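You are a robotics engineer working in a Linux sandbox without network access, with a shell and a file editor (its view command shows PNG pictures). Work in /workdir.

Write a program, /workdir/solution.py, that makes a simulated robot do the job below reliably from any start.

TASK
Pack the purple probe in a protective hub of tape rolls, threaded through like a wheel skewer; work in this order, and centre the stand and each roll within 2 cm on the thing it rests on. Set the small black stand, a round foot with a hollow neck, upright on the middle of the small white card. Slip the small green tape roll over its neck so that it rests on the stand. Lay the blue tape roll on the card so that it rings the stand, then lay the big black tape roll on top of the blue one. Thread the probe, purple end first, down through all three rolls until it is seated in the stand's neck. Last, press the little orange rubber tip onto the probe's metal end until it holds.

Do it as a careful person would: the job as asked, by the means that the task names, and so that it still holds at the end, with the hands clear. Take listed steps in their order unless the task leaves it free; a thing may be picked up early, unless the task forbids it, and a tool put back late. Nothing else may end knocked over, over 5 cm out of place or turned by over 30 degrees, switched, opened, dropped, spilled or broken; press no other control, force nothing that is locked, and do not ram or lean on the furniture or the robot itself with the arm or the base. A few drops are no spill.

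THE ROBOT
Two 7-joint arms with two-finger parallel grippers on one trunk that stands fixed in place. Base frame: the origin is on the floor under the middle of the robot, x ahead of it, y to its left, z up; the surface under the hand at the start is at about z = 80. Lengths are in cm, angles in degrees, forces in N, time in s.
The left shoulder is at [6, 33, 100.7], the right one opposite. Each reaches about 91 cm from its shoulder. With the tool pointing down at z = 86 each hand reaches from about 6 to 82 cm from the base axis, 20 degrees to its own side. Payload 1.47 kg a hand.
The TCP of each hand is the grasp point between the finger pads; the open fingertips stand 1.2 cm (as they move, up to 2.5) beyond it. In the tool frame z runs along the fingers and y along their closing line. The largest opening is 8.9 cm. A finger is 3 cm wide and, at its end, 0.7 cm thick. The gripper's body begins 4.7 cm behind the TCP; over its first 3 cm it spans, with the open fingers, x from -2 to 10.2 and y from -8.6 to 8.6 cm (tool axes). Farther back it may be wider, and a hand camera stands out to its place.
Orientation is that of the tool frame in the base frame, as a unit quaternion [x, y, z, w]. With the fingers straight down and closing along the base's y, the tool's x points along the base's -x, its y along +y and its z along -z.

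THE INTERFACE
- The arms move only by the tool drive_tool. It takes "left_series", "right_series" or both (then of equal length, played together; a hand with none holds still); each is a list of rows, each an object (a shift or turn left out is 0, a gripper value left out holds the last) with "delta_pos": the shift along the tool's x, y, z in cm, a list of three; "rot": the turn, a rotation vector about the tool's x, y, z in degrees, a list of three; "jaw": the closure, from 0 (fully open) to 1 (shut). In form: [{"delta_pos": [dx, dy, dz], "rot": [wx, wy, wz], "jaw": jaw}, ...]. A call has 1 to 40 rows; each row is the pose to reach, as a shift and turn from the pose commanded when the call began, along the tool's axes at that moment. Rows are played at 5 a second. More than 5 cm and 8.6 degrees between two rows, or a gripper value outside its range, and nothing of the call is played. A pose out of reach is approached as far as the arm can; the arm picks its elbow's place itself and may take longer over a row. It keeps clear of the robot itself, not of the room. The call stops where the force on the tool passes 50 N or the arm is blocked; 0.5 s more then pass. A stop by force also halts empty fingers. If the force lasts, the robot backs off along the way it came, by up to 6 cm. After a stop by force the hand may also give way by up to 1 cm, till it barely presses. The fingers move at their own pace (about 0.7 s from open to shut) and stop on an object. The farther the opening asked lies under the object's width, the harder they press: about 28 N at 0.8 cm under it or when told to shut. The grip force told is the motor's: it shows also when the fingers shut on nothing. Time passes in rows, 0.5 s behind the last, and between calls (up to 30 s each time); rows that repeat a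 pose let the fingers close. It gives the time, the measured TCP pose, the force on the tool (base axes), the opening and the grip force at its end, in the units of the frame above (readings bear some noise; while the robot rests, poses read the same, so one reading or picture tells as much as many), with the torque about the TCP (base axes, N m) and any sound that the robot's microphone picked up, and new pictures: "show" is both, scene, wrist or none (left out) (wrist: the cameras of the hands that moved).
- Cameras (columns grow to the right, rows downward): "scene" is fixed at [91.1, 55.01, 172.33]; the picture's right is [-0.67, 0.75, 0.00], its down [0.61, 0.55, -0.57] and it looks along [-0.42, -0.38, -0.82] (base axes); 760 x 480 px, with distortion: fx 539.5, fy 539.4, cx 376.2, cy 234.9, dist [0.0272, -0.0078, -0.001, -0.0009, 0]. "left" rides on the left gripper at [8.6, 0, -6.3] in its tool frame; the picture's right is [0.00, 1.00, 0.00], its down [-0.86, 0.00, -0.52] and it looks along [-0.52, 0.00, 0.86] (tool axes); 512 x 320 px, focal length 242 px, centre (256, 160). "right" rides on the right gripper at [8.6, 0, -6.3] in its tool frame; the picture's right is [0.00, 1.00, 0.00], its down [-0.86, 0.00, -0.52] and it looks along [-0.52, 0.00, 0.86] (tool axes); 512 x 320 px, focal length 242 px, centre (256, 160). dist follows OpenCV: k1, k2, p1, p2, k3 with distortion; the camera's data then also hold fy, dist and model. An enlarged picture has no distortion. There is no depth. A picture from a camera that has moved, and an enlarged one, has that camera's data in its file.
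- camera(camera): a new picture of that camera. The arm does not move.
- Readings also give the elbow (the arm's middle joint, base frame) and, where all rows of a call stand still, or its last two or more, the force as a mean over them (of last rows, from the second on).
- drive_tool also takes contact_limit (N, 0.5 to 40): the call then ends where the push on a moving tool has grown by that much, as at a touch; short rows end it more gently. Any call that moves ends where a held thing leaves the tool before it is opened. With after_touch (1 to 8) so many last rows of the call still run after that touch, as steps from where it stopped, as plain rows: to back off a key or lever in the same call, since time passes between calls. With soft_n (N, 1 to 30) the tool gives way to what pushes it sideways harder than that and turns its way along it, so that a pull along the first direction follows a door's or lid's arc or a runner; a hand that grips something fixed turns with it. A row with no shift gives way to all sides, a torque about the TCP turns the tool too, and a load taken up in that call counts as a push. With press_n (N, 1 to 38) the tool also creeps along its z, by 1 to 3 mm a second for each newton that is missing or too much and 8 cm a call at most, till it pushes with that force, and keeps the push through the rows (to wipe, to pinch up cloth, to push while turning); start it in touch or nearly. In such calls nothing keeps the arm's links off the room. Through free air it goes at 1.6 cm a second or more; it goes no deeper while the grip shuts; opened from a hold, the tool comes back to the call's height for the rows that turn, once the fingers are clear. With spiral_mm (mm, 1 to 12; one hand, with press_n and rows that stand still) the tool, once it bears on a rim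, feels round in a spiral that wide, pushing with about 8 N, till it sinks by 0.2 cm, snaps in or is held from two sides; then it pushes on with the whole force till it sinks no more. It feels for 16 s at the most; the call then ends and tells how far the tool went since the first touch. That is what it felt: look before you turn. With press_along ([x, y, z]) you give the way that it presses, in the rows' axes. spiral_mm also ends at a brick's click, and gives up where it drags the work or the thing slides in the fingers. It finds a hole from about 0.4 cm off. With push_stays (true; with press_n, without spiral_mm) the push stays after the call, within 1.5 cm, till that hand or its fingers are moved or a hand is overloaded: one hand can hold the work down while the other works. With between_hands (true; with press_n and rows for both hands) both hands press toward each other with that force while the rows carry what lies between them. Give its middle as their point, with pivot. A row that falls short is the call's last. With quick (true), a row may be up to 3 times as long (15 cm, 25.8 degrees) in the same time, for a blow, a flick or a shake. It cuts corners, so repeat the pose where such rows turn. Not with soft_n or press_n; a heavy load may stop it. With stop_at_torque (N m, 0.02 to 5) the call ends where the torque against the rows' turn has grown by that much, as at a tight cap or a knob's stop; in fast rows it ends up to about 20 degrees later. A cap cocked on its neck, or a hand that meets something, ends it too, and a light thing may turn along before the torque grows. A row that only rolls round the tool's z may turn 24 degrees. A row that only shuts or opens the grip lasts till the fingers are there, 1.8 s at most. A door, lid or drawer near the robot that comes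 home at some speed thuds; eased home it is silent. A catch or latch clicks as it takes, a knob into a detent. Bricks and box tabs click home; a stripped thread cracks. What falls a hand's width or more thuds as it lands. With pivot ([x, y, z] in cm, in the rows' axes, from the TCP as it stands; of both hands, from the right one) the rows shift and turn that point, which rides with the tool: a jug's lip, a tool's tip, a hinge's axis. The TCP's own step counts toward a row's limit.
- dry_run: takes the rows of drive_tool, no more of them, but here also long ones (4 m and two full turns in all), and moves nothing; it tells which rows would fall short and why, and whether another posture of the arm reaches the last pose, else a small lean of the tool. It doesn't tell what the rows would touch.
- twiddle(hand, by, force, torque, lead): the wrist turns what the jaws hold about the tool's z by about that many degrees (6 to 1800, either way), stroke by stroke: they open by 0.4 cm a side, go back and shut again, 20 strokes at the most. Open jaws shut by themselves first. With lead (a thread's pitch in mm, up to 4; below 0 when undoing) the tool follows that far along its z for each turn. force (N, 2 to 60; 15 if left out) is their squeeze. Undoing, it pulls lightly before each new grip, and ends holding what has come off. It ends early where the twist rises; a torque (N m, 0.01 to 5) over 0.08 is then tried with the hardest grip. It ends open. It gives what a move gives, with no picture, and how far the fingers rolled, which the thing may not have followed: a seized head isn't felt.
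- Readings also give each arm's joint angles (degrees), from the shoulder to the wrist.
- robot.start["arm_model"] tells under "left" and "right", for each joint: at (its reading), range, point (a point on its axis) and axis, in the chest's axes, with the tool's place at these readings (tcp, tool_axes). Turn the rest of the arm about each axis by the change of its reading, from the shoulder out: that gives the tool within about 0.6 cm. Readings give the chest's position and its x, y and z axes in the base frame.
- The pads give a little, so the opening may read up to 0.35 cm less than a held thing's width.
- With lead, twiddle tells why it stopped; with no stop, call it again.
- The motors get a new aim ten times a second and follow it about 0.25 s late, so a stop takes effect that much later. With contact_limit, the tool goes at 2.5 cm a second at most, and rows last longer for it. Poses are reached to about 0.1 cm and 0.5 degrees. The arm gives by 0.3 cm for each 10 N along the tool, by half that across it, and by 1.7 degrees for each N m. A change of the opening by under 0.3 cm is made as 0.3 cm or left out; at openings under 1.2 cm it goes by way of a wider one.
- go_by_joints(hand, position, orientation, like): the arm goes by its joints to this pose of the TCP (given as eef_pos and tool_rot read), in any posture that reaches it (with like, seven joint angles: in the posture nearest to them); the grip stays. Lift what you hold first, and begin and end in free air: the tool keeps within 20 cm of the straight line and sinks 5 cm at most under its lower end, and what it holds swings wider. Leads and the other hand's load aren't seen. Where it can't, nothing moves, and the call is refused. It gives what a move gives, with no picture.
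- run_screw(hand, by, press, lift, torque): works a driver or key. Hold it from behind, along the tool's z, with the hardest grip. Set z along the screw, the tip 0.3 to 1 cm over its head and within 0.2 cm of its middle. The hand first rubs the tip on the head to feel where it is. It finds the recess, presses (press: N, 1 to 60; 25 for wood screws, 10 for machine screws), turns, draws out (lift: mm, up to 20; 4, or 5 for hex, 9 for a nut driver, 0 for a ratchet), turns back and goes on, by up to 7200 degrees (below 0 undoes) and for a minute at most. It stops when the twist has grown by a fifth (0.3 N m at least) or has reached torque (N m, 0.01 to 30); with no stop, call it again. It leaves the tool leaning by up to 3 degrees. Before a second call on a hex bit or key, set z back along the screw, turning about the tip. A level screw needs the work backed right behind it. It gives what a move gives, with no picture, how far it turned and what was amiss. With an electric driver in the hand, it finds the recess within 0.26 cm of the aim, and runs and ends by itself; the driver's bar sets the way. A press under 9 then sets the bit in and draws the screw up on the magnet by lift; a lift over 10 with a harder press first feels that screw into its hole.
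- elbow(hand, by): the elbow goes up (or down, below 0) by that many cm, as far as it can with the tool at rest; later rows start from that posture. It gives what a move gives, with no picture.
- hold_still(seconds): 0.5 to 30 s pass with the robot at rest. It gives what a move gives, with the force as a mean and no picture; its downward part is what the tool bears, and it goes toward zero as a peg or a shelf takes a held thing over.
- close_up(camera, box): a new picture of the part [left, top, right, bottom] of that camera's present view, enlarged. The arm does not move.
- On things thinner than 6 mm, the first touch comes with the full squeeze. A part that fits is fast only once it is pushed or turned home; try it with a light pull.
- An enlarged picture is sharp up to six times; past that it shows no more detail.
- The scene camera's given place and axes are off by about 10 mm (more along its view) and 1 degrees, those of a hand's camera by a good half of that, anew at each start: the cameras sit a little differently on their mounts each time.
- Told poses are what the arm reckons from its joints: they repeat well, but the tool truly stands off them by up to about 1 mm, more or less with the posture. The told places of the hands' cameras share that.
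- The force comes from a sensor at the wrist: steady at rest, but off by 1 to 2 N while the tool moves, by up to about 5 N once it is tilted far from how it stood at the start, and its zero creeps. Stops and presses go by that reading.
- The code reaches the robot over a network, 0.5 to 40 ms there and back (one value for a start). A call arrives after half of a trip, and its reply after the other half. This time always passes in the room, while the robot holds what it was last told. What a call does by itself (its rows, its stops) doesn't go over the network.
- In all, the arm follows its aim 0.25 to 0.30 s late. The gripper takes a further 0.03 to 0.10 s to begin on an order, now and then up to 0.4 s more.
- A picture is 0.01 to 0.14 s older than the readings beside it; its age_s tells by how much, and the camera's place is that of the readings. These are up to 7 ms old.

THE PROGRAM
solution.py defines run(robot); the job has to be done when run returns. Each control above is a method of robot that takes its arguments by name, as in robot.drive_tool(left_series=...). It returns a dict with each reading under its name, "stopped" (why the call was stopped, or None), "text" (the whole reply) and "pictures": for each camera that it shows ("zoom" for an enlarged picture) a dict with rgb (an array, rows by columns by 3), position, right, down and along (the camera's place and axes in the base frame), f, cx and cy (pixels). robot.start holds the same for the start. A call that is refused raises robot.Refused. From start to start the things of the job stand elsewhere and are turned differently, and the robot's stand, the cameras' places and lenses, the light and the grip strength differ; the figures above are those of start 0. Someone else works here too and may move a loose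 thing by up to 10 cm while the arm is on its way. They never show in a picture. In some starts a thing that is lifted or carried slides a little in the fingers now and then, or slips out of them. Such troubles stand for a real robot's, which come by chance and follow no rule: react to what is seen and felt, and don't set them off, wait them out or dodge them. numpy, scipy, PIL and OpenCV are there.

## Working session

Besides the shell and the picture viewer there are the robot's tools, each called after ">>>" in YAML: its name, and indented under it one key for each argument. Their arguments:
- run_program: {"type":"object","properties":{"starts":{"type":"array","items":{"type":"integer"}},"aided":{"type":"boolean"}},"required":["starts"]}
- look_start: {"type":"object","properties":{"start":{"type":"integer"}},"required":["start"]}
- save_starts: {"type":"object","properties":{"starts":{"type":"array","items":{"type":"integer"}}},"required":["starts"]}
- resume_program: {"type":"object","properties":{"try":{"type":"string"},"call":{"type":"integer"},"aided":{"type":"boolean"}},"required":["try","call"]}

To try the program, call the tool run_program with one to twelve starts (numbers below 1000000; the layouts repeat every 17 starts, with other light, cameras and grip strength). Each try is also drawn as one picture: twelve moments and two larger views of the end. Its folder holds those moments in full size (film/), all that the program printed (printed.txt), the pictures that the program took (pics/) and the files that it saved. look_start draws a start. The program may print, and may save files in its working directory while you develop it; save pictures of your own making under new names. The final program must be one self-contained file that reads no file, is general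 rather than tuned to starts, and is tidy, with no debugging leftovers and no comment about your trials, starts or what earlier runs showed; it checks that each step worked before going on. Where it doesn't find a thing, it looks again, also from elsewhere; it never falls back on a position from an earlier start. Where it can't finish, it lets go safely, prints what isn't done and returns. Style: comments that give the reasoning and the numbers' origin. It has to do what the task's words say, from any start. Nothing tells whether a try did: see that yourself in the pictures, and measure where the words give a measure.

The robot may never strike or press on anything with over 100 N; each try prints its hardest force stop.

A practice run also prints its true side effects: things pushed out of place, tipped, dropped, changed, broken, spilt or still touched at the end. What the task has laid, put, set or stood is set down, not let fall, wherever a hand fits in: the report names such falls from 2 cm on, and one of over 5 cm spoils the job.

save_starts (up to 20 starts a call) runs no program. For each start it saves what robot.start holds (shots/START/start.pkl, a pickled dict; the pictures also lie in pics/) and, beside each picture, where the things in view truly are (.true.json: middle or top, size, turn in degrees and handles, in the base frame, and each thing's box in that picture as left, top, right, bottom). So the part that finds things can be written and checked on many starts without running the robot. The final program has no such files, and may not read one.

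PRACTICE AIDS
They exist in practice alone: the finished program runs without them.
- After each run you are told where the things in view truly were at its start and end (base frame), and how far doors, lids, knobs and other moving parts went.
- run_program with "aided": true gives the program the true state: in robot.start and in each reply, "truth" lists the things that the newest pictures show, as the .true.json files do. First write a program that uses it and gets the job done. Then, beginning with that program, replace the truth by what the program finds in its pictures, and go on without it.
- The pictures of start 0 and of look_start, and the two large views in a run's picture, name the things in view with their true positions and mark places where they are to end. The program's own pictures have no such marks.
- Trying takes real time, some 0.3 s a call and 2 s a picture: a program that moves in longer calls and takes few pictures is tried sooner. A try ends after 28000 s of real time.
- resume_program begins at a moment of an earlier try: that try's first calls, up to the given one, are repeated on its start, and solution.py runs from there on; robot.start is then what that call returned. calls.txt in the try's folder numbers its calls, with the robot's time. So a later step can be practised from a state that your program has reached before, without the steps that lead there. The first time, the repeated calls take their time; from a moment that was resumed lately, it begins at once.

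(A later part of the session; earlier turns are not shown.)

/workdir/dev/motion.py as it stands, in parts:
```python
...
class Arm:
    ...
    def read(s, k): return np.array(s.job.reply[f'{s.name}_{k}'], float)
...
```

```bash
cd /workdir; cat dev/src/g_job.py; cat dev/hook.py dev/build.py dev/lg.sh
```

```text
# ---------------------------------------------------------------------------- handling

TOUCH = 3.0  # a push that is felt for sure: the reading is off by 1 to 2 N while the tool moves


def holding(in_hand, base, yaw):
    """The tool pose that stands a thing, which sits so in the hand, upright on that point."""
    R = attitude(yaw) @ swing(in_hand.axis, -UP)
    return Pose(base - R @ in_hand.p, R)


class Handler(Cell):
    """Taking things, watching them in the fingers, and letting them go."""

    def __init__(self, robot):
        super().__init__(robot)
        self.bad_grasps = []  # tool poses in which a grasp has failed

    def grasps(self, thing, grip, opening):
        """Tool poses in which the thing can be held, with what each costs beyond reach and room.

        It is held in the middle of the pads, or as far toward their lowest corner as it takes to
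        keep the fingers 0.15 cm over the bench.
        """
        pose, reach = thing.pose, finger_reach(grip.width)
        spot = pose.along(grip.height)
        for yaw, tilt, side in product(np.arange(0, 360, 7.5), grip.tilts, {grip.offset, -grip.offset}):
            R = swing(UP, pose.axis) @ attitude(heading(pose.axis) + yaw, tilt)
            if angle(R[:, 2], -UP) < 70:
                corner = np.array([np.clip(-15 * R[2, 0], -1.5, 1.5), 0, 1.15])
                headroom = spot[2] - R[2, 1] * side - abs(R[2, 1]) * (opening / 2 + 0.7) - self.table - 0.15
                inset = max(1 + headroom / (R @ corner)[2], 0)
                if inset < 0.82:
                    tool = Pose(spot - R @ ([0, side, reach - 1.15] + inset * corner), R)
                    failures = sum(norm(tool.p - bad.p) < 1.5 and norm(rotvec(R.T @ bad.R)) < 25
                                   for bad in self.bad_grasps)
                    yield tool, abs(tilt - grip.tilts[0]) / 60 + 4 * inset ** 2 + failures

    def cheapest(self, options, skip=()):
        """The best of (arm, tool poses, skin, cost, result) by reach, room and turn of the hand."""
        rated = []
        for arm, poses, skin, cost, result in options:
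            cost += norm(rotvec(arm.pose.R.T @ poses[0].R)) / 400
            room = min(self.room(pose.to_world(skin), skip) for pose in poses)
            if room > 0.15 and cost < np.inf and poses[0].to_world(skin)[:, 2].min() > self.table - 0.05:
                rated.append((cost + 3 * max(1 - room / 2.5, 0) ** 2, arm, poses, result))
        best = np.inf, None
        for cost, arm, poses, result in sorted(rated, key=lambda option: option[0]):
            if cost < best[0]:
                cost += max(arm.strain(arm.posture(pose)) for pose in poses)
                best = min(best, (cost, result), key=lambda option: option[0])
        if best[1] is None:
            raise NoRoom("there is no room for the hand")
        return best[1]

    def plan_grasp(self, thing, goal):
        """Choose the arm and the grasp; given a goal, the arm has to stand the thing there too."""
        options, at_goal = [], {}
        for rank, grip in enumerate(thing.grips):
            for opening, penalty in ((grip.opening, 0), (grip.width + 1.0, 1)):
                skin = hand_skin(opening)
                for arm, (tool, cost) in product(self.arms, self.grasps(thing, grip, opening)):
                    in_hand = tool.inverse @ thing.pose
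                    kind = arm, grip, round(in_hand.axis[0], 2), round(in_hand.p[1], 1)
                    if kind not in at_goal:
                        at_goal[kind] = 0 if goal is None else min(
                            arm.strain(arm.posture(holding(in_hand, goal, yaw))) for yaw in range(0, 360, 45))
                    cost += 2.5 * rank + penalty + at_goal[kind] + norm(tool.p - arm.model_points[0]) / 40
                    poses = [tool, tool + -3 * tool.axis, tool + -9 * tool.axis]
                    options.append((arm, poses, skin, cost, (arm, tool, grip, opening)))
        return self.cheapest(options, skip=[thing])

    def pick(self, thing, goal=None):
        """Take the thing and lift it off; gives the arm that holds it."""
        for _ in range(4):
            if not thing.pose:
                self.search(thing)
            arm, tool, grip, opening = self.plan_grasp(thing, goal)
            tool = self.close_in(arm, thing, tool, opening)
            if tool and self.grab(arm, thing, grip, tool):
                return arm
            self.back_off(arm)
        if thing.pose:
            thing.lose()
        raise Setback(f"the {thing.name} could not be taken")

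    def close_in(self, arm, thing, tool, opening):
        """Measure the thing from afar and again with the fingers just over it, since someone may
        move it meanwhile. Gives the grasp, mended by what was seen, or None if it no longer suits."""
        planned = thing.pose
        clearance = (planned.to_world(thing.points) @ -tool.axis).max() + tool.along(2.5) @ tool.axis
        self.travel(arm, tool + -(8 + thing.radius / 2) * tool.axis)
        arm.jaw(opening)
        for back in (min(clearance + 0.8, 5), None):
            if not self.look(arm, thing):
                thing.lose()
                return None
            if norm(thing.middle() - thing.middle(planned)) > 1.5 or angle(thing.pose.axis, planned.axis) > 12:
                return None
            mended = Pose(thing.pose.p, swing(planned.axis, thing.pose.axis) @ planned.R) @ planned.inverse @ tool
            if back:
                arm.line(mended + -back * tool.axis, contact_limit=5)
        return mended

    def grab(self, arm, thing, grip, tool):
        """The last of the way by feel, shut, and check by the opening that the thing is held."""
        opening = arm.width
        blocked = arm.feel(tool, 5) and norm(arm.pose.p - tool.p) > 0.4
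        if not blocked:
            arm.jaw(0)
        if blocked or abs(arm.width - grip.width) > 0.4:
            arm.jaw(opening)
            self.bad_grasps.append(tool)
            return False
        # Shutting has drawn the part between the pads to their middle, and square to them.
        seen = arm.pose.inverse @ thing.pose
        spot, axis = seen.along(grip.height), unit(seen.axis * [1, 0, 1])
        spot[1] = np.sign(spot[1]) * grip.offset
        arm.load, arm.grip = thing, grip
        arm.in_hand = Pose(spot - grip.height * axis, swing(seen.axis, axis) @ seen.R)
        arm.line(arm.pose + UP, step=0.5)
        return True

    def back_off(self, arm, distance=9.0):
        """Draw the empty fingers straight back till the camera overlooks what they left."""
        here = arm.pose
        arm.line(here + -min(distance, max(self.table + 24 - here.p[2], 0) / -here.axis[2]) * here.axis)

    def look_in_hand(self, arm):
        """Measure how the load sits now, and tell whether it could be made out. It can only slide
        along the pads and turn between them; the 0.2 cm across them are the camera's own error."""
        thing, tool, expected = arm.load, arm.pose, arm.carried
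        view = arm.snap(expected.to_world(thing.points))
        slack = [0.4, 0.2, 0.4, 1.5, 5, 1.5]
        pose, share = fit(thing, expected, [view], slack, axes=tool.R)
        if share < 0.72:
            pads = Pose(tool.along(1.5), tool.R)
            for drop, turn in product((0, 0.8, 1.6), (0, -10, 10, -22, 22)):
                slid = Pose(pads.p - drop * UP, pads.R @ rot([0, turn, 0])) @ pads.inverse @ expected
                found = fit(thing, slid, [view], slack, axes=tool.R)
                pose, share = found if found[1] > share + 0.05 else (pose, share)
        if share > 0.45:
            arm.in_hand = tool.inverse @ pose
        return share > 0.45

    def release(self, arm):
        """Open a little, so as to push nothing beside the fingers, and draw back."""
        thing, arm.load = arm.load, None
        thing.pose = arm.carried
        arm.jaw(arm.width + (0.7 if arm.grip.offset else 1.6))
        self.back_off(arm)

    def put_down(self, arm):
        """Set the load on a free spot nearby that both arms reach: standing if the hand holds it
        along its axis, else lying."""
        thing, skin, here = arm.load, self.skin(arm), arm.load.middle(arm.carried)
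        rest = swing(arm.in_hand.axis, -UP if angle(arm.in_hand.axis, -UP) < 50 else X)
        size = max(thing.radius, thing.height / 2)
        spots = [spot for spot in self.fixtures[0][1].p + FREE_SPOTS
                 if self.room(spot[None] + UP) > size + 4 and norm(spot - self.card.pose.p) > size + 13]

        def cost(spot):
            stretch = max(norm((spot - each.model_points[0])[:2]) for each in self.arms)
            return norm(spot - here) / 20 + max(stretch - 60, 0) / 4

        options = []
        for spot, yaw in product(sorted(spots, key=cost)[:12], range(0, 360, 30)):
            R = attitude(yaw) @ rest
            tool = Pose(spot - R @ thing.middle(arm.in_hand), R)
            tool += (self.table - tool.to_world(skin)[:, 2].min()) * UP
            options.append((arm, [tool, tool + 6 * UP], skin, cost(spot), tool))
        tool = self.cheapest(options)
        self.travel(arm, tool + 3.5 * UP)
        arm.feel(tool + -1.5 * UP, TOUCH)
        self.release(arm)
        thing.lose()

    def set_aside(self, thing, spare=()):
        """Move the thing to a free spot. If no hand gets at it, its tallest neighbour goes first."""
        try:
            arm = self.pick(thing)
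        except NoRoom:
            neighbours = [other for other in (self.green, self.blue, self.black, self.probe)
                          if other.pose and other not in (thing, *spare)
                          and norm((other.middle() - thing.middle())[:2]) < 14]
            if not neighbours:
                raise Stuck(f"no hand gets at the {thing.name}") from None
            neighbour = max(neighbours, key=lambda other: other.top()[2])
            self.set_aside(neighbour, (thing, *spare))
            self.search(neighbour)
            return self.set_aside(thing, (neighbour, *spare))
        self.put_down(arm)


# ---------------------------------------------------------------------------- the job

WELL = 0.8  # height of the floor of the stand's neck
SPIGOT = 1.0  # how far the probe's end goes into the rubber tip
ROUNDS = 24  # six steps, and three more attempts for each


class Step:
    """A thing to be put on its support's axis, with its base `seat` over the support's base.

    It comes in `lift` higher, may be let go `gap` over its seat, and is in place within `off_centre`
    and `tilt`.
    """

    def __init__(self, words, thing, support, seat, lift, gap, off_centre, tilt):
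        self.words, self.thing, self.support = words, thing, support
        self.seat, self.lift, self.gap, self.off_centre, self.tilt = seat, lift, gap, off_centre, tilt

    def base(self, lift=0.0):
        return self.support.pose.p + (self.seat + lift) * UP

    def done(self):
        if not (self.thing.pose and self.support.pose):
            return False
        miss = self.thing.pose.p - self.base()
        return norm(miss[:2]) < self.off_centre and abs(miss[2]) < 0.5 and angle(self.thing.pose.axis, UP) < self.tilt


class Job(Handler):
    """The steps of the job, and the loop that takes up the first one that isn't done."""

    def __init__(self, robot):
        super().__init__(robot)
        card, stand, green, blue, black, probe, tip = self.things
        self.steps = [
            # The stand is black like the fingers, so a slide in them shows only as an early touch.
            Step("set the stand on the card", stand, card, 0.1, 3.0, 1.3, 1.2, 4),
            # Its core meets the foot's cone 1.3 cm up. It comes in 1 cm over the neck.
            Step("slip the green roll over its neck", green, stand, 1.3, 5.2, 0.6, 0.9, 8),
            # No finger fits between the two rolls: the inner one lands on the green roll while the
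            # blue one still has 1.5 cm to go. Lying flat, it is at most 1.1 cm off centre.
            Step("lay the blue roll round the stand", blue, stand, 0.0, 6.5, 1.9, 1.4, 4),
            Step("lay the black roll on the blue one", black, blue, blue.height, 4.0, 0.4, 1.2, 4),
            # It comes in 1 cm over the black roll, and may lean 5 degrees in the neck.
            Step("seat the probe in the neck", probe, stand, WELL, 7.5, 0.7, 0.9, 8),
            Step("press the rubber tip onto the probe", tip, probe, probe.height - SPIGOT, 3.2, 0, 0.9, 15),
        ]

    # -- placing

    def plan_yaw(self, arm, step):
        """The hand's yaw for the step. Its fingers may come as near to the hub as the step needs."""
        skin = hand_skin(arm.width + 1)
        options = [(arm, [holding(arm.in_hand, step.base(up), yaw) for up in (0, step.lift + 1)], skin, 0, [yaw])
                   for yaw in range(0, 360, 15)]
        return self.cheapest(options, skip=self.things[:self.things.index(step.thing)])[0]

    def inspect_support(self, arm, support, hover):
        """Stop near the hover pose, where the load doesn't hide the support, and measure that."""
        skin = self.skin(arm)
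        level = rot([0, 0, yaw_and_lean(hover.R)[0]])
        shifts = product((0, 3, 6, -3, -6), (0, 3, -3, 6, -6, 9, -9), (0, 3, 6))
        rated = []
        for pose in (hover + level @ shift for shift in sorted(shifts, key=norm)):
            camera = arm.camera(pose)
            places = trace(camera, support.pose.to_world(support.outlines[0].points), 24)[0]
            share = camera.shows(places, support, support.pose).mean()
            if self.room(pose.to_world(skin)) > 0.7 and arm.strain(arm.posture(pose)) < np.inf:
                rated.append((share, pose))
                if share > 0.9:
                    break
        self.travel(arm, max(rated, key=lambda option: option[0])[1] if rated else hover)
        if not self.look(arm, support):
            self.travel(arm, hover + 10 * UP)
            if not self.look(arm, support):
                support.lose()
                raise Setback(f"the {support.name} is not where it was")

    def hover(self, arm, step, yaw):
        """Bring the load upright over its seat, however it sits in the fingers by now."""
        base = step.base(step.lift)
        for _ in range(4):
            self.travel(arm, holding(arm.in_hand, base, yaw))
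            if arm.load is not self.stand and not self.look_in_hand(arm):
                raise Setback(f"the {arm.load.name} is not to be made out in the fingers")
            if norm(arm.carried.p - base) < 0.8 and angle(arm.carried.axis, UP) < 4:
                return
        raise Setback(f"the {arm.load.name} keeps shifting in the fingers")

    def set_down(self, arm, step):
        """Lower the load onto its seat by feel; let go only if it touches down where it should."""
        for _ in range(4):
            planned, yaw = step.support.pose, self.plan_yaw(arm, step)
            self.inspect_support(arm, step.support, holding(arm.in_hand, step.base(step.lift), yaw))
            if not all(earlier.done() for earlier in self.steps[:self.steps.index(step)]):
                raise Setback(f"the {step.support.name} has been moved")
            if norm(step.support.pose.p - planned.p) > 1.5:
                continue
            self.hover(arm, step, yaw)
            over = holding(arm.in_hand, step.base(step.lift), yaw)
            arm.line(over)
            if arm.feel(over + -(step.lift + 1.2) * UP, TOUCH) and arm.carried.p[2] < step.base(step.gap)[2]:
                self.release(arm)
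                step.thing.pose = Pose([*step.thing.pose.p[:2], step.base()[2]])
                return
            arm.line(over)
        raise Setback(f"the {step.thing.name} does not go down onto the {step.support.name}")

    # -- pressing the tip on

    def sight_probe(self, arm, heights, slack):
        """Measure the seated probe, which stands upright on its flat foot, with its end at the one
        of these heights that suits the picture best. Tells whether it could be made out."""
        probe = self.probe
        view = arm.snap(probe.pose.to_world(probe.points[probe.points[:, 2] > BARREL - 2]))
        seeds = [Pose([*probe.pose.p[:2], z - probe.height]) for z in heights]
        pose, share = max((fit(probe, seed, [view], [slack, slack, 0.02, 0.3, 0.3, 0.1], reach)
                           for seed, reach in product(seeds, (0.6, 1.2))), key=lambda found: found[1])
        if share > SEEN:
            probe.pose = pose
        return share > SEEN

    def start_tip(self, arm, step):
        """Line the held tip up over the probe's end, and push it on.

        Its mouth takes the end from 0.1 cm off, under 8 to 10 N. Both are measured from one place,
        so that the camera's errors cancel. Where the tip lands on its rim, a picture of that contact
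        tells what is left; the arm's own scatter is as large, so it may take several goes.
        """
        probe, yaw = self.probe, self.plan_yaw(arm, step)
        self.hover(arm, step, yaw)
        if not self.sight_probe(arm, [self.table + self.card.height + WELL + probe.height], 0.7):
            probe.lose()
            raise Setback("the probe's end is not to be made out")
        for shift in (0, 0, 0, 0, 0.1, -0.1, 0.1, -0.1, 0.2, -0.2):
            arm.line_up(holding(arm.in_hand, probe.top() + 0.5 * UP + shift * attitude(yaw)[:, 0], yaw))
            touched = not arm.line(arm.pose + -3.5 * UP, step=0.15, contact_limit=11)
            self.look_in_hand(arm)
            if touched and arm.carried.p[2] < probe.top()[2] - SPIGOT / 2:
                return
            self.sight_probe(arm, [arm.carried.p[2] if touched else probe.top()[2]], 0.3)
            arm.line(arm.pose + (probe.top()[2] + 0.5 - arm.carried.p[2]) * UP)
        raise Setback("the rubber tip does not go onto the probe")

    def tip_holds(self, arm):
        """Try the tip with a light pull: if it holds, the probe comes up with it."""
        pressed = arm.pose
        self.sight_probe(arm, [self.probe.top()[2]], 0.3)
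        seated = self.probe.pose
        arm.line(pressed + 0.5 * UP, step=0.25)
        self.sight_probe(arm, self.probe.top()[2] + np.array([0, arm.pose.p[2] - pressed.p[2]]), 0.06)
        lifted, self.probe.pose = self.probe.pose, seated
        arm.feel(pressed + -0.3 * UP, TOUCH)
        return lifted.p[2] > seated.p[2] + 0.2

    def press_on(self, arm, step):
        """Push the tip home, harder each time till it holds."""
        self.start_tip(arm, step)
        for force in (16, 20, 25):
            arm.line(arm.pose + -2.5 * UP, step=0.15, contact_limit=force)
            if self.tip_holds(arm):
                return self.release(arm)
        self.release(arm)
        self.tip.lose()
        raise Stuck("the rubber tip sits on the probe but was not seen to hold")

    # -- the whole

    def next_step(self):
        """The first step that isn't done; what was lost on the way is looked for."""
        for step in self.steps:
            for thing in (step.support, step.thing):
                if not thing.pose:
                    self.search(thing)
            if not step.done():
                return step
        return None

    def do(self, step):
        """Take the thing to its seat, and look at it there."""
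        later = [other.thing for other in self.steps[self.steps.index(step) + 1:-1] if other.done()]
        if later:
            return self.set_aside(max(later, key=lambda thing: thing.top()[2]))
        try:
            arm = self.pick(step.thing, step.base(step.lift + 1))
        except NoRoom:
            return self.set_aside(step.thing)
        (self.press_on if step.thing is self.tip else self.set_down)(arm, step)
        if not self.confirm(arm, step.thing, step.thing.pose):
            step.thing.lose()

    def work(self):
        self.survey()
        for _ in range(ROUNDS):
            try:
                for arm in self.arms:
                    if arm.load:
                        self.put_down(arm)
                step = self.next_step()
                if step is None:
                    return
                self.do(step)
                print(f"{step.words}: {'done' if step.done() else 'not yet'}")
            except Setback as setback:
                print(f"{setback}; trying again")
        raise Stuck("too many attempts came to nothing")

    def let_go(self):
        """Set down whatever is still held, if need be straight under the hand, and take the hands away."""
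        for arm in self.arms:
            with suppress(Setback):
                if arm.load:
                    self.put_down(arm)
            with suppress(Setback):
                if arm.load:
                    arm.feel(arm.pose + (self.table - arm.pose.p[2]) * UP, TOUCH)
                    self.release(arm)
            with suppress(Setback):
                self.park(arm)


def run(robot):
    job = Job(robot)
    try:
        job.work()
    except (Stuck, Setback, robot.Refused) as reason:
        print(f"Stopped: {reason}.")
    job.let_go()
    undone = [step.words for step in job.steps if not step.done()]
    print(f"Not done: {'; '.join(undone)}." if undone else "All steps are done.")


# ======================= development hook (not part of the final program)
import pickle as _pickle, time as _time
_NAMES=dict(zip(['card','stand','green roll','blue roll','black roll','probe','rubber tip'],['test log card','probe stand','insulating tape','masking tape','duct tape','touch probe','rubber tip']))
_S=dict(T={},n=0,job=None,fits=[],calls=0)
_log=open('log.txt','w')
def _p(*a): print('%6.1f'%(_S['job'].reply['time_s'] if _S['job'] else 0),'c%d'%_S['calls'],*a,file=_log,flush=True)
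np.set_printoptions(suppress=True,precision=2,linewidth=200)
class _Robot:
    def __init__(s,r): s.r=r; s.start=r.start; s.Refused=r.Refused
    def __getattr__(s,k):
        f=getattr(s.r,k)
        def g(**kw):
            try: r=f(**kw)
            except s.Refused as e: _p('REFUSED',k,{a:np.round(b,2).tolist() if a!='hand' and 'series' not in a else '' for a,b in kw.items()},e); raise
            _S['calls']+=1
            for t in r.get('truth') or []: _S['T'][t['name']]=t
            if k in('drive_tool','go_by_joints','elbow'):
                h=kw.get('hand') or [x for x in kw if x.endswith('series')][0][:-7]; rows=kw.get(h+'_series',[])
                print('%6.1f'%r['time_s'],'c%d'%_S['calls'],'    mv',h[0],len(rows),' '.join('%s=%s'%(k[:7],v) for k,v in kw.items() if k in('contact_limit','press_n','spiral_mm')),np.array(r[h+'_eef_pos']),'w',r[h+'_width'],'F',np.array(r[h+'_force']).round(1),'J',np.array(r[h+'_joint angles']).round().astype(int),(r['stopped'] or '')[:100].replace('the force on the tool changed by as much as was asked','TOUCH'),file=_log,flush=True)
            return r
        return g
_snap=Arm.snap
def _snap2(s,points=None):
    v=_snap(s,points); _S['n']+=1; v.n=_S['n']; v.T=dict(_S['T']); v.tool=s.pose
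    d=dict(rgb=np.clip(v.rgb/s.gains+.5,0,255).astype(np.uint8),gains=s.gains,pose=(v.pose.p,v.pose.R),f=v.focal,c=v.centre+.5,tool=(s.pose.p,s.pose.R),width=s.width,T=v.T,arm=s.name,
           blockers=[(b.boxes,b.tubes,p.p,p.R) for b,p in v.blockers])
    _pickle.dump(d,open('v%03d.pkl'%v.n,'wb')); return v
Arm.snap=_snap2
_fit=fit
def fit(thing,seed,views,slack,reach=0.6,axes=np.eye(3)):
    import sys
    pose,q=_fit(thing,seed,views,slack,reach,axes); who=sys._getframe(1).f_code.co_name
    if who in('<genexpr>','<listcomp>'): who=sys._getframe(2).f_code.co_name
    v=views[-1]; t=v.T.get(_NAMES[thing.name]); m=thing.middle(pose)
    _S['fits'].append(dict(n=v.n,ns=[w.n for w in views],name=thing.name,who=who,seed=(seed.p,seed.R),pose=(pose.p,pose.R),q=q,slack=list(slack),axes=axes))
    if who not in('card_edges','spot','<lambda>','sorted') and not (who=='examine' and reach>1):
        _p('  fit v%d'%v.n,who,thing.name,'q %.2f'%q,m,'tilt %.1f'%angle(pose.axis,UP),'moved',m-thing.middle(seed),('ERR %s ttilt %s'%(m-t['centre'],t.get('tilt'))) if t else '')
    return pose,q
def _trace(cls,name):
    f=getattr(cls,name)
    def g(s,*a,**k):
        _p('>',name,*[getattr(x,'name','') for x in a]); t=_time.process_time()
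        try: r=f(s,*a,**k)
        except Exception as e: _p('<',name,'RAISED',repr(e)); raise
        if name in('calibrate',): _p('   mount',a[0].mount.p,rotvec(a[0].mount.R),'table %.2f'%s.table)
        if name=='plan_grasp': _p('   grasp',r[0].name,r[1].p,np.array(yaw_and_lean(r[1].R)[0]),yaw_and_lean(r[1].R)[1],r[2].height,r[3],'cpu %.1f'%(_time.process_time()-t))
        if name=='find_fixtures' and s.fixtures: _p('   knob',s.fixtures[0][1].p)
        if name in('examine','plan_yaw','grab','tip_holds'): _p('   ->',r)
        return r
    setattr(cls,name,g)
for _n in 'calibrate search examine find_fixtures plan_grasp pick grab plan_yaw inspect_support release set_down put_down set_aside press_on tip_holds'.split(): _trace(Job,_n)
def _P(p): return None if p is None else (p.p,p.R)
def _dump(s):
    d=dict(table=s.table,knob=s.fixtures[0][1].p if s.fixtures else None,things=[_P(t.pose) for t in s.things],
           arms=[(_P(a.mount),a.load.name if a.load else None,_P(a.in_hand),a.load.grips.index(a.grip) if a.load else 0) for a in s.arms],reply={k:v for k,v in s.reply.items() if k!='pictures'})
    _pickle.dump(d,open('state_c%03d.pkl'%_S['calls'],'wb'))
def _dumping(name):
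    f=getattr(Job,name)
    def g(s,*a,**k): _dump(s); return f(s,*a,**k)
    setattr(Job,name,g)
for _n in 'pick set_down press_on'.split(): _dumping(_n)
def resumed(robot,run,call):
    class R: pass
    r=_Robot(robot); r.start=_pickle.load(open('/workdir/runs/%s/start.pkl'%run,'rb')); _pickle.dump(r.start,open('start.pkl','wb'))
    job=Job(r); d=_pickle.load(open('/workdir/runs/%s/state_c%03d.pkl'%(run,call),'rb')); Q=lambda t: None if t is None else Pose(*t)
    job.reply=d['reply']; job.table=d['table']; job.fixtures=[(so,po+d['knob']) for so,po in FIXTURES]; _S['calls']=call
    for t,p in zip(job.things,d['things']): t.pose=Q(p)
    for a,(m,l,g,k) in zip(job.arms,d['arms']): a.mount,a.in_hand,a.load=Q(m),Q(g),{t.name:t for t in job.things}.get(l); a.grip=a.load.grips[k] if a.load else None
    return job
_init=Job.__init__
def _init2(s,r): _init(s,r); _S['job']=s
Job.__init__=_init2
_run=run
def run(robot):
    _pickle.dump(robot.start,open('start.pkl','wb'))
    try: _run(_Robot(robot))
    finally: _pickle.dump(_S['fits'],open('fits.pkl','wb')); _log.close()
import glob,sys
src=''.join(open(f).read() for f in sorted(glob.glob('/workdir/dev/src/[a-y]_*.py')))
open('/workdir/dev/core.py','w').write(src)
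if len(sys.argv)>1:
    extra=''.join(open(f).read() for f in sys.argv[1:] if f!='final')
    open('/workdir/solution.py','w').write(src+extra)
#!/bin/bash
# lg.sh run from-pattern count [m|j]
awk "/$2/{f=1} f" /workdir/runs/$1/log.txt | grep -v "> park" | { [ -n "$4" ] && cat || grep -v "    mv"; } | { [ "$4" = j ] && cat || sed 's/ J \[[^]]*\]//'; } | sed 's/  */ /g; s/\[ /[/g; s/ \]/]/g; s/stopped in row//; s/(.* hand)://; s/; the commanded.*//; s/^ *[0-9.]* c/c/; s/ fit v/ v/; s/ moved \[[^]]*\]//' | cut -c1-150 | head -${3:-40}
```

```bash
cd /workdir/dev; python3 build.py hook.py; cd ..; python3 -c "import ast;ast.parse(open('solution.py').read())"; wc solution.py
```

```text
 1540  9213 76419 solution.py
```

>>> run_program:
  starts: [1,3,6,8,12,15]
  aided: true

```text
start 1: the program ran to its end; ended at 553 s after 234 calls; force stops 0; side effects: none; picture: runs/018_start1/film.png
truly, at the start (base frame, cm): probe stand middle [57.3, 3.0, 82.7], turned -107.0 degrees; test log card middle [47.8, -10.4, 80.0], turned 160.0 degrees; insulating tape middle [38.9, 8.6, 80.9], turned -64.0 degrees; masking tape middle [51.0, 20.3, 81.2], turned 100.0 degrees; duct tape middle [49.0, -53.9, 82.4], turned -165.0 degrees; touch probe middle [40.6, -20.0, 80.8], turned -90.0 degrees; probe stand well top [57.3, 3.0, 80.8], turned -107.0 degrees; rubber tip middle [58.0, -12.0, 81.1], turned -90.0 degrees; meter switch middle [66.3, -26.7, 85.7], turned to 60.0 degrees (shut 0.0, open 60.0); log button middle [63.7, -33.5, 85.2], slid to -0.0 (shut 0.0, open 0.4); plus jog button middle [64.2, 27.3, 85.6], slid to -0.0 (shut 0.0, open 0.4); stop knob middle [69.3, 24.9, 87.9], slid to 0.0 (shut 0.0, open 0.8); minus jog button middle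 [64.2, 31.3, 85.6], slid to -0.0 (shut 0.0, open 0.4); tare button middle [67.5, -31.3, 85.2], slid to -0.0 (shut 0.0, open 0.4); clear button middle [67.5, -35.7, 85.2], slid to -0.0 (shut 0.0, open 0.4)
truly, at the end (base frame, cm): probe stand middle [47.9, -10.3, 82.8], turned -121.0 degrees; test log card middle [47.8, -10.4, 80.0], turned 159.0 degrees; insulating tape middle [48.1, -10.3, 82.3], turned -66.0 degrees; masking tape middle [47.8, -10.4, 81.3], turned 102.0 degrees; duct tape middle [47.8, -10.3, 85.0], turned -153.0 degrees; touch probe middle [47.8, -10.2, 87.3], turned -43.0 degrees; home button middle [64.2, 39.7, 85.6], slid to -0.0 (shut 0.0, open 0.4); sweep button middle [64.2, 35.7, 85.6], slid to -0.0 (shut 0.0, open 0.4); 20 g test weight middle [64.0, -51.3, 81.9], turned -90.0 degrees; 50 g test weight middle [64.0, -54.1, 82.2], turned -90.0 degrees; log button middle [63.7, -33.5, 85.2], slid to -0.0 (shut 0.0, open 0.4); unit dial middle [66.3, -40.3, 85.7], turned to -40.0 degrees (shut -40.0, open 40.0); 100 g test weight middle [64.0, -57.5, 82.6], turned -90.0 degrees; rubber tip middle [47.8, -10.2, 93.8], turned -83.0 degrees; minus jog button middle [64.2, 31.3, 85.6], slid to -0.0 (shut 0.0, open 0.4); 200 g test weight middle [64.0, -61.5, 83.1], turned -90.0 degrees
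truly, parts that move: meter switch turns from 0 (shut) to 60 (open) degrees: 60 at the start, 60 to 60 on the way, 60 at the end; log button slides from 0 (shut) to 4 (open) mm: -0 at the start, -0 to -0 on the way, -0 at the end; plus jog button slides from 0 (shut) to 4 (open) mm: -0 at the start, -0 to -0 on the way, -0 at the end; stop knob slides from 0 (shut) to 8 (open) mm: 0 at the start, 0 to 0 on the way, 0 at the end; minus jog button slides from 0 (shut) to 4 (open) mm: -0 at the start, -0 to -0 on the way, -0 at the end; tare button slides from 0 (shut) to 4 (open) mm: -0 at the start, -0 to -0 on the way, -0 at the end; clear button slides from 0 (shut) to 4 (open) mm: -0 at the start, -0 to -0 on the way, -0 at the end; go button slides from 0 (shut) to 4 (open) mm: -0 at the start, -0 to -0 on the way, -0 at the end
the stand slipped out of the fingers; trying again
set the stand on the card: done
slip the green roll over its neck: done
lay the blue roll round the stand: done
lay the black roll on the blue one: done
seat the probe in the neck: done
press the rubber tip onto the probe: done
All steps are done.

start 3: the program ran to its end; ended at 298 s after 166 calls; force stops 0; side effects: none; picture: runs/018_start3/film.png
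truly, at the start (base frame, cm): probe stand middle [61.9, 7.3, 82.7], turned 26.0 degrees; test log card middle [39.9, -3.5, 80.0], turned 28.0 degrees; insulating tape middle [38.7, 9.3, 80.9], turned 133.0 degrees; masking tape middle [54.2, 35.9, 81.2], turned 4.0 degrees; duct tape middle [43.7, -39.3, 82.4], turned -167.0 degrees; touch probe middle [40.6, -15.0, 80.8], turned -90.0 degrees; probe stand well top [61.9, 7.3, 80.8], turned 26.0 degrees; plus jog button middle [64.2, 32.3, 85.6], slid to -0.0 (shut 0.0, open 0.4); minus jog button middle [64.2, 36.3, 85.6], slid to -0.0 (shut 0.0, open 0.4); stop knob middle [69.3, 29.9, 87.9], slid to 0.0 (shut 0.0, open 0.8); rubber tip middle [58.0, -7.0, 81.1], turned -90.0 degrees; home button middle [64.2, 44.7, 85.6], slid to -0.0 (shut 0.0, open 0.4); meter switch middle [66.3, -21.7, 85.7], turned to 60.0 degrees (shut 0.0, open 60.0); angle dial middle [73.1, 35.7, 86.1], turned to 120.0 degrees (shut -120.0, open 120.0); log button middle [63.7, -28.5, 85.2], slid to -0.0 (shut 0.0, open 0.4); go button middle [64.2, 48.7, 85.6], slid to -0.0 (shut 0.0, open 0.4)
truly, at the end (base frame, cm): probe stand middle [39.8, -3.5, 82.8], turned 33.0 degrees; test log card middle [39.9, -3.5, 80.0], turned 28.0 degrees; insulating tape middle [40.1, -3.7, 82.3], turned 134.0 degrees; masking tape middle [39.6, -3.4, 81.3], turned -1.0 degrees; duct tape middle [39.7, -3.4, 85.0], turned -163.0 degrees; touch probe middle [39.8, -3.5, 87.3], turned -13.0 degrees; go button middle [64.2, 48.7, 85.6], slid to -0.0 (shut 0.0, open 0.4); home button middle [64.2, 44.7, 85.6], slid to -0.0 (shut 0.0, open 0.4); sweep button middle [64.2, 40.7, 85.6], slid to -0.0 (shut 0.0, open 0.4); minus jog button middle [64.2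, 36.3, 85.6], slid to -0.0 (shut 0.0, open 0.4); 100 g test weight middle [64.0, -52.5, 82.6], turned -90.0 degrees; 50 g test weight middle [64.0, -49.1, 82.2], turned -90.0 degrees; 20 g test weight middle [64.0, -46.3, 81.9], turned -90.0 degrees; 200 g test weight middle [64.0, -56.5, 83.1], turned -90.0 degrees; weight block middle [64.0, -51.9, 80.8], turned -90.0 degrees; plus jog button middle [64.2, 32.3, 85.6], slid to -0.0 (shut 0.0, open 0.4)
truly, parts that move: plus jog button slides from 0 (shut) to 4 (open) mm: -0 at the start, -0 to -0 on the way, -0 at the end; minus jog button slides from 0 (shut) to 4 (open) mm: -0 at the start, -0 to -0 on the way, -0 at the end; stop knob slides from 0 (shut) to 8 (open) mm: 0 at the start, 0 to 0 on the way, 0 at the end; home button slides from 0 (shut) to 4 (open) mm: -0 at the start, -0 to -0 on the way, -0 at the end; meter switch turns from 0 (shut) to 60 (open) degrees: 60 at the start, 60 to 60 on the way, 60 at the end; angle dial turns from -120 (shut) to 120 (open) degrees: 120 at the start, 120 to 120 on the way, 120 at the end; log button slides from 0 (shut) to 4 (open) mm: -0 at the start, -0 to -0 on the way, -0 at the end; go button slides from 0 (shut) to 4 (open) mm: -0 at the start, -0 to -0 on the way, -0 at the end
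set the stand on the card: done
slip the green roll over its neck: done
lay the blue roll round the stand: done
lay the black roll on the blue one: done
seat the probe in the neck: done
press the rubber tip onto the probe: done
All steps are done.

start 6: the program ran to its end; ended at 610 s after 333 calls; force stops 0; side effects: none; picture: runs/018_start6/film.png
truly, at the start (base frame, cm): probe stand middle [66.1, 2.2, 82.7], turned 19.0 degrees; test log card middle [44.3, -7.4, 80.0], turned -172.0 degrees; insulating tape middle [48.5, 12.3, 80.9], turned 50.0 degrees; masking tape middle [50.6, 27.4, 81.2], turned 67.0 degrees; duct tape middle [38.9, -46.9, 82.4], turned 94.0 degrees; touch probe middle [40.6, -15.0, 80.8], turned -90.0 degrees; probe stand well top [66.1, 2.2, 80.8], turned 19.0 degrees; rubber tip middle [58.0, -7.0, 81.1], turned -90.0 degrees; meter switch middle [66.3, -21.7, 85.7], turned to 60.0 degrees (shut 0.0, open 60.0); log button middle [63.7, -28.5, 85.2], slid to -0.0 (shut 0.0, open 0.4); plus jog button middle [64.2, 32.3, 85.6], slid to -0.0 (shut 0.0, open 0.4); tare button middle [67.5, -26.3, 85.2], slid to -0.0 (shut 0.0, open 0.4); clear button middle [67.5, -30.7, 85.2], slid to -0.0 (shut 0.0, open 0.4); minus jog button middle [64.2, 36.3, 85.6], slid to -0.0 (shut 0.0, open 0.4); stop knob middle [69.3, 29.9, 87.9], slid to 0.0 (shut 0.0, open 0.8); unit dial middle [66.3, -35.3, 85.7], turned to -40.0 degrees (shut -40.0, open 40.0)
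truly, at the end (base frame, cm): probe stand middle [44.2, -7.5, 82.8], turned 30.0 degrees; test log card middle [44.4, -7.4, 80.0], turned -172.0 degrees; insulating tape middle [44.5, -7.6, 82.3], turned 45.0 degrees; masking tape middle [44.0, -7.2, 81.3], turned 61.0 degrees; duct tape middle [44.1, -7.2, 85.0], turned 102.0 degrees; touch probe middle [40.8, 10.9, 80.8], turned -30.0 degrees; home button middle [64.2, 44.7, 85.6], slid to -0.0 (shut 0.0, open 0.4); sweep button middle [64.2, 40.7, 85.6], slid to -0.0 (shut 0.0, open 0.4); minus jog button middle [64.2, 36.3, 85.6], slid to -0.0 (shut 0.0, open 0.4); 100 g test weight middle [64.0, -52.5, 82.6], turned -90.0 degrees; 50 g test weight middle [64.0, -49.1, 82.2], turned -90.0 degrees; 20 g test weight middle [64.0, -46.3, 81.9], turned -90.0 degrees; 200 g test weight middle [64.0, -56.5, 83.1], turned -90.0 degrees; weight block middle [64.0, -51.9, 80.8], turned -90.0 degrees; plus jog button middle [64.2, 32.3, 85.6], slid to -0.0 (shut 0.0, open 0.4); unit dial middle [66.3, -35.3, 85.7], turned to -40.0 degrees (shut -40.0, open 40.0)
truly, parts that move: meter switch turns from 0 (shut) to 60 (open) degrees: 60 at the start, 60 to 60 on the way, 60 at the end; log button slides from 0 (shut) to 4 (open) mm: -0 at the start, -0 to -0 on the way, -0 at the end; plus jog button slides from 0 (shut) to 4 (open) mm: -0 at the start, -0 to -0 on the way, -0 at the end; tare button slides from 0 (shut) to 4 (open) mm: -0 at the start, -0 to -0 on the way, -0 at the end; clear button slides from 0 (shut) to 4 (open) mm: -0 at the start, -0 to -0 on the way, -0 at the end; minus jog button slides from 0 (shut) to 4 (open) mm: -0 at the start, -0 to -0 on the way, -0 at the end; stop knob slides from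 0 (shut) to 8 (open) mm: 0 at the start, 0 to 0 on the way, 0 at the end; unit dial turns from -40 (shut) to 40 (open) degrees: -40 at the start, -40 to -40 on the way, -40 at the end
set the stand on the card: done
slip the green roll over its neck: done
lay the blue roll round the stand: done
lay the black roll on the blue one: done
the probe is not to be made out in the fingers; trying again
Stopped: the probe is nowhere to be seen.
Not done: seat the probe in the neck; press the rubber tip onto the probe.

start 8: the program ran to its end; ended at 367 s after 189 calls; force stops 0; side effects: none; picture: runs/018_start8/film.png
truly, at the start (base frame, cm): probe stand middle [75.1, -7.0, 82.7], turned 80.0 degrees; test log card middle [56.0, 23.0, 80.0], turned 97.0 degrees; insulating tape middle [56.2, 12.5, 80.9], turned -169.0 degrees; masking tape middle [51.2, 43.7, 81.2], turned 15.0 degrees; duct tape middle [53.8, -44.5, 82.4], turned -139.0 degrees; touch probe middle [50.6, -10.0, 80.8], turned -90.0 degrees; probe stand well top [75.1, -7.0, 80.8], turned 80.0 degrees; rubber tip middle [68.0, -2.0, 81.1], turned -90.0 degrees
truly, at the end (base frame, cm): probe stand middle [56.1, 23.0, 82.8], turned 121.0 degrees; test log card middle [56.0, 23.0, 80.0], turned 97.0 degrees; insulating tape middle [56.3, 23.1, 82.3], turned -180.0 degrees; masking tape middle [55.6, 23.0, 81.3], turned 12.0 degrees; duct tape middle [55.7, 23.0, 85.0], turned -94.0 degrees; touch probe middle [56.2, 23.1, 87.3], turned -17.0 degrees; probe stand well top [56.1, 23.0, 80.9], turned 121.0 degrees; rubber tip middle [56.2, 23.1, 93.8], turned -79.0 degrees
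truly, parts that move: plus jog button slides from 0 (shut) to 4 (open) mm: -0 at the start, -0 to -0 on the way, -0 at the end; stop knob slides from 0 (shut) to 8 (open) mm: 0 at the start, 0 to 0 on the way, 0 at the end; minus jog button slides from 0 (shut) to 4 (open) mm: -0 at the start, -0 to -0 on the way, -0 at the end; angle dial turns from -120 (shut) to 120 (open) degrees: 120 at the start, 120 to 120 on the way, 120 at the end; turntable turns from 0 (shut) to 90 (open) degrees: 90 at the start, 90 to 90 on the way, 90 at the end; force plate slides from 0 (shut) to 0 (open) mm: -0 at the start, -0 to -0 on the way, -0 at the end; sweep button slides from 0 (shut) to 4 (open) mm: -0 at the start, -0 to -0 on the way, -0 at the end; home button slides from 0 (shut) to 4 (open) mm: -0 at the start, -0 to -0 on the way, -0 at the end
set the stand on the card: done
slip the green roll over its neck: done
lay the blue roll round the stand: done
the black roll slipped out of the fingers; trying again
lay the black roll on the blue one: done
seat the probe in the neck: done
press the rubber tip onto the probe: done
All steps are done.

start 12: the program ran to its end; ended at 348 s after 193 calls; force stops 0; side effects: none; picture: runs/018_start12/film.png
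truly, at the start (base frame, cm): probe stand middle [67.3, 3.0, 82.7], turned -66.0 degrees; test log card middle [49.8, 12.8, 80.0], turned -133.0 degrees; insulating tape middle [65.0, 15.6, 80.9], turned -104.0 degrees; masking tape middle [53.7, 50.0, 81.2], turned 68.0 degrees; duct tape middle [54.4, -41.6, 82.4], turned -105.0 degrees; touch probe middle [50.6, -15.0, 80.8], turned -90.0 degrees; probe stand well top [67.3, 3.0, 80.8], turned -66.0 degrees; rubber tip middle [68.0, -7.0, 81.1], turned -90.0 degrees; log button middle [73.7, -28.5, 85.2], slid to -0.0 (shut 0.0, open 0.4); meter switch middle [76.3, -21.7, 85.7], turned to 60.0 degrees (shut 0.0, open 60.0); tare button middle [77.5, -26.3, 85.2], slid to -0.0 (shut 0.0, open 0.4); clear button middle [77.5, -30.7, 85.2], slid to -0.0 (shut 0.0, open 0.4); unit dial middle [76.3, -35.3, 85.7], turned to -40.0 degrees (shut -40.0, open 40.0)
truly, at the end (base frame, cm): probe stand middle [49.9, 12.8, 82.8], turned -71.0 degrees; test log card middle [49.8, 12.8, 80.0], turned -133.0 degrees; insulating tape middle [50.2, 12.9, 82.3], turned -107.0 degrees; masking tape middle [49.7, 12.7, 81.3], turned 70.0 degrees; duct tape middle [49.7, 12.9, 85.0], turned -105.0 degrees; touch probe middle [50.1, 12.9, 87.3], turned -32.0 degrees; probe stand well top [49.9, 12.8, 80.9], turned -71.0 degrees; rubber tip middle [50.1, 12.9, 93.8], turned 25.0 degrees
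truly, parts that move: log button slides from 0 (shut) to 4 (open) mm: -0 at the start, -0 to -0 on the way, -0 at the end; meter switch turns from 0 (shut) to 60 (open) degrees: 60 at the start, 60 to 60 on the way, 60 at the end; tare button slides from 0 (shut) to 4 (open) mm: -0 at the start, -0 to -0 on the way, -0 at the end; clear button slides from 0 (shut) to 4 (open) mm: -0 at the start, -0 to -0 on the way, -0 at the end; unit dial turns from -40 (shut) to 40 (open) degrees: -40 at the start, -40 to -40 on the way, -40 at the end; plus jog button slides from 0 (shut) to 4 (open) mm: -0 at the start, -0 to -0 on the way, -0 at the end; stop knob slides from 0 (shut) to 8 (open) mm: 0 at the start, 0 to 0 on the way, 0 at the end; minus jog button slides from 0 (shut) to 4 (open) mm: -0 at the start, -0 to -0 on the way, -0 at the end
set the stand on the card: done
slip the green roll over its neck: done
lay the blue roll round the stand: done
lay the black roll on the blue one: done
seat the probe in the neck: done
the rubber tip slipped out of the fingers; trying again
press the rubber tip onto the probe: done
All steps are done.

start 15: the program ran to its end; ended at 387 s after 223 calls; force stops 0; side effects: none; picture: runs/018_start15/film.png
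truly, at the start (base frame, cm): probe stand middle [76.4, 7.5, 82.7], turned 11.0 degrees; test log card middle [50.7, 18.1, 80.0], turned 47.0 degrees; insulating tape middle [48.9, 3.0, 80.9], turned 66.0 degrees; masking tape middle [58.4, 36.5, 81.2], turned -29.0 degrees; duct tape middle [59.9, -44.7, 82.4], turned -157.0 degrees; touch probe middle [50.6, -15.0, 80.8], turned -90.0 degrees; probe stand well top [76.4, 7.5, 80.8], turned 11.0 degrees; rubber tip middle [68.0, -7.0, 81.1], turned -90.0 degrees; plus jog button middle [74.2, 32.3, 85.6], slid to -0.0 (shut 0.0, open 0.4); minus jog button middle [74.2, 36.3, 85.6], slid to -0.0 (shut 0.0, open 0.4); stop knob middle [79.3, 29.9, 87.9], slid to 0.0 (shut 0.0, open 0.8); sweep button middle [74.2, 40.7, 85.6], slid to -0.0 (shut 0.0, open 0.4)
truly, at the end (base frame, cm): probe stand middle [50.9, 18.1, 82.8], turned 28.0 degrees; test log card middle [50.7, 18.1, 80.0], turned 47.0 degrees; insulating tape middle [51.1, 17.9, 82.3], turned 82.0 degrees; masking tape middle [50.7, 18.2, 81.3], turned -32.0 degrees; duct tape middle [50.7, 18.3, 85.0], turned -154.0 degrees; touch probe middle [50.7, 18.2, 87.3], turned -13.0 degrees; probe stand well top [50.9, 18.1, 80.9], turned 28.0 degrees; rubber tip middle [50.7, 18.2, 93.8], turned -36.0 degrees
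truly, parts that move: plus jog button slides from 0 (shut) to 4 (open) mm: -0 at the start, -0 to -0 on the way, -0 at the end; minus jog button slides from 0 (shut) to 4 (open) mm: -0 at the start, -0 to -0 on the way, -0 at the end; stop knob slides from 0 (shut) to 8 (open) mm: 0 at the start, 0 to 0 on the way, 0 at the end; sweep button slides from 0 (shut) to 4 (open) mm: -0 at the start, -0 to -0 on the way, -0 at the end; go button slides from 0 (shut) to 4 (open) mm: -0 at the start, -0 to -0 on the way, -0 at the end; speed dial turns from -40 (shut) to 40 (open) degrees: 40 at the start, 40 to 40 on the way, 40 at the end; angle dial turns from -120 (shut) to 120 (open) degrees: 120 at the start, 120 to 120 on the way, 120 at the end; drive switch turns from 0 (shut) to 60 (open) degrees: 60 at the start, 60 to 60 on the way, 60 at the end
set the stand on the card: done
slip the green roll over its neck: done
lay the blue roll round the stand: done
lay the black roll on the blue one: done
seat the probe in the neck: done
press the rubber tip onto the probe: done
All steps are done.
```

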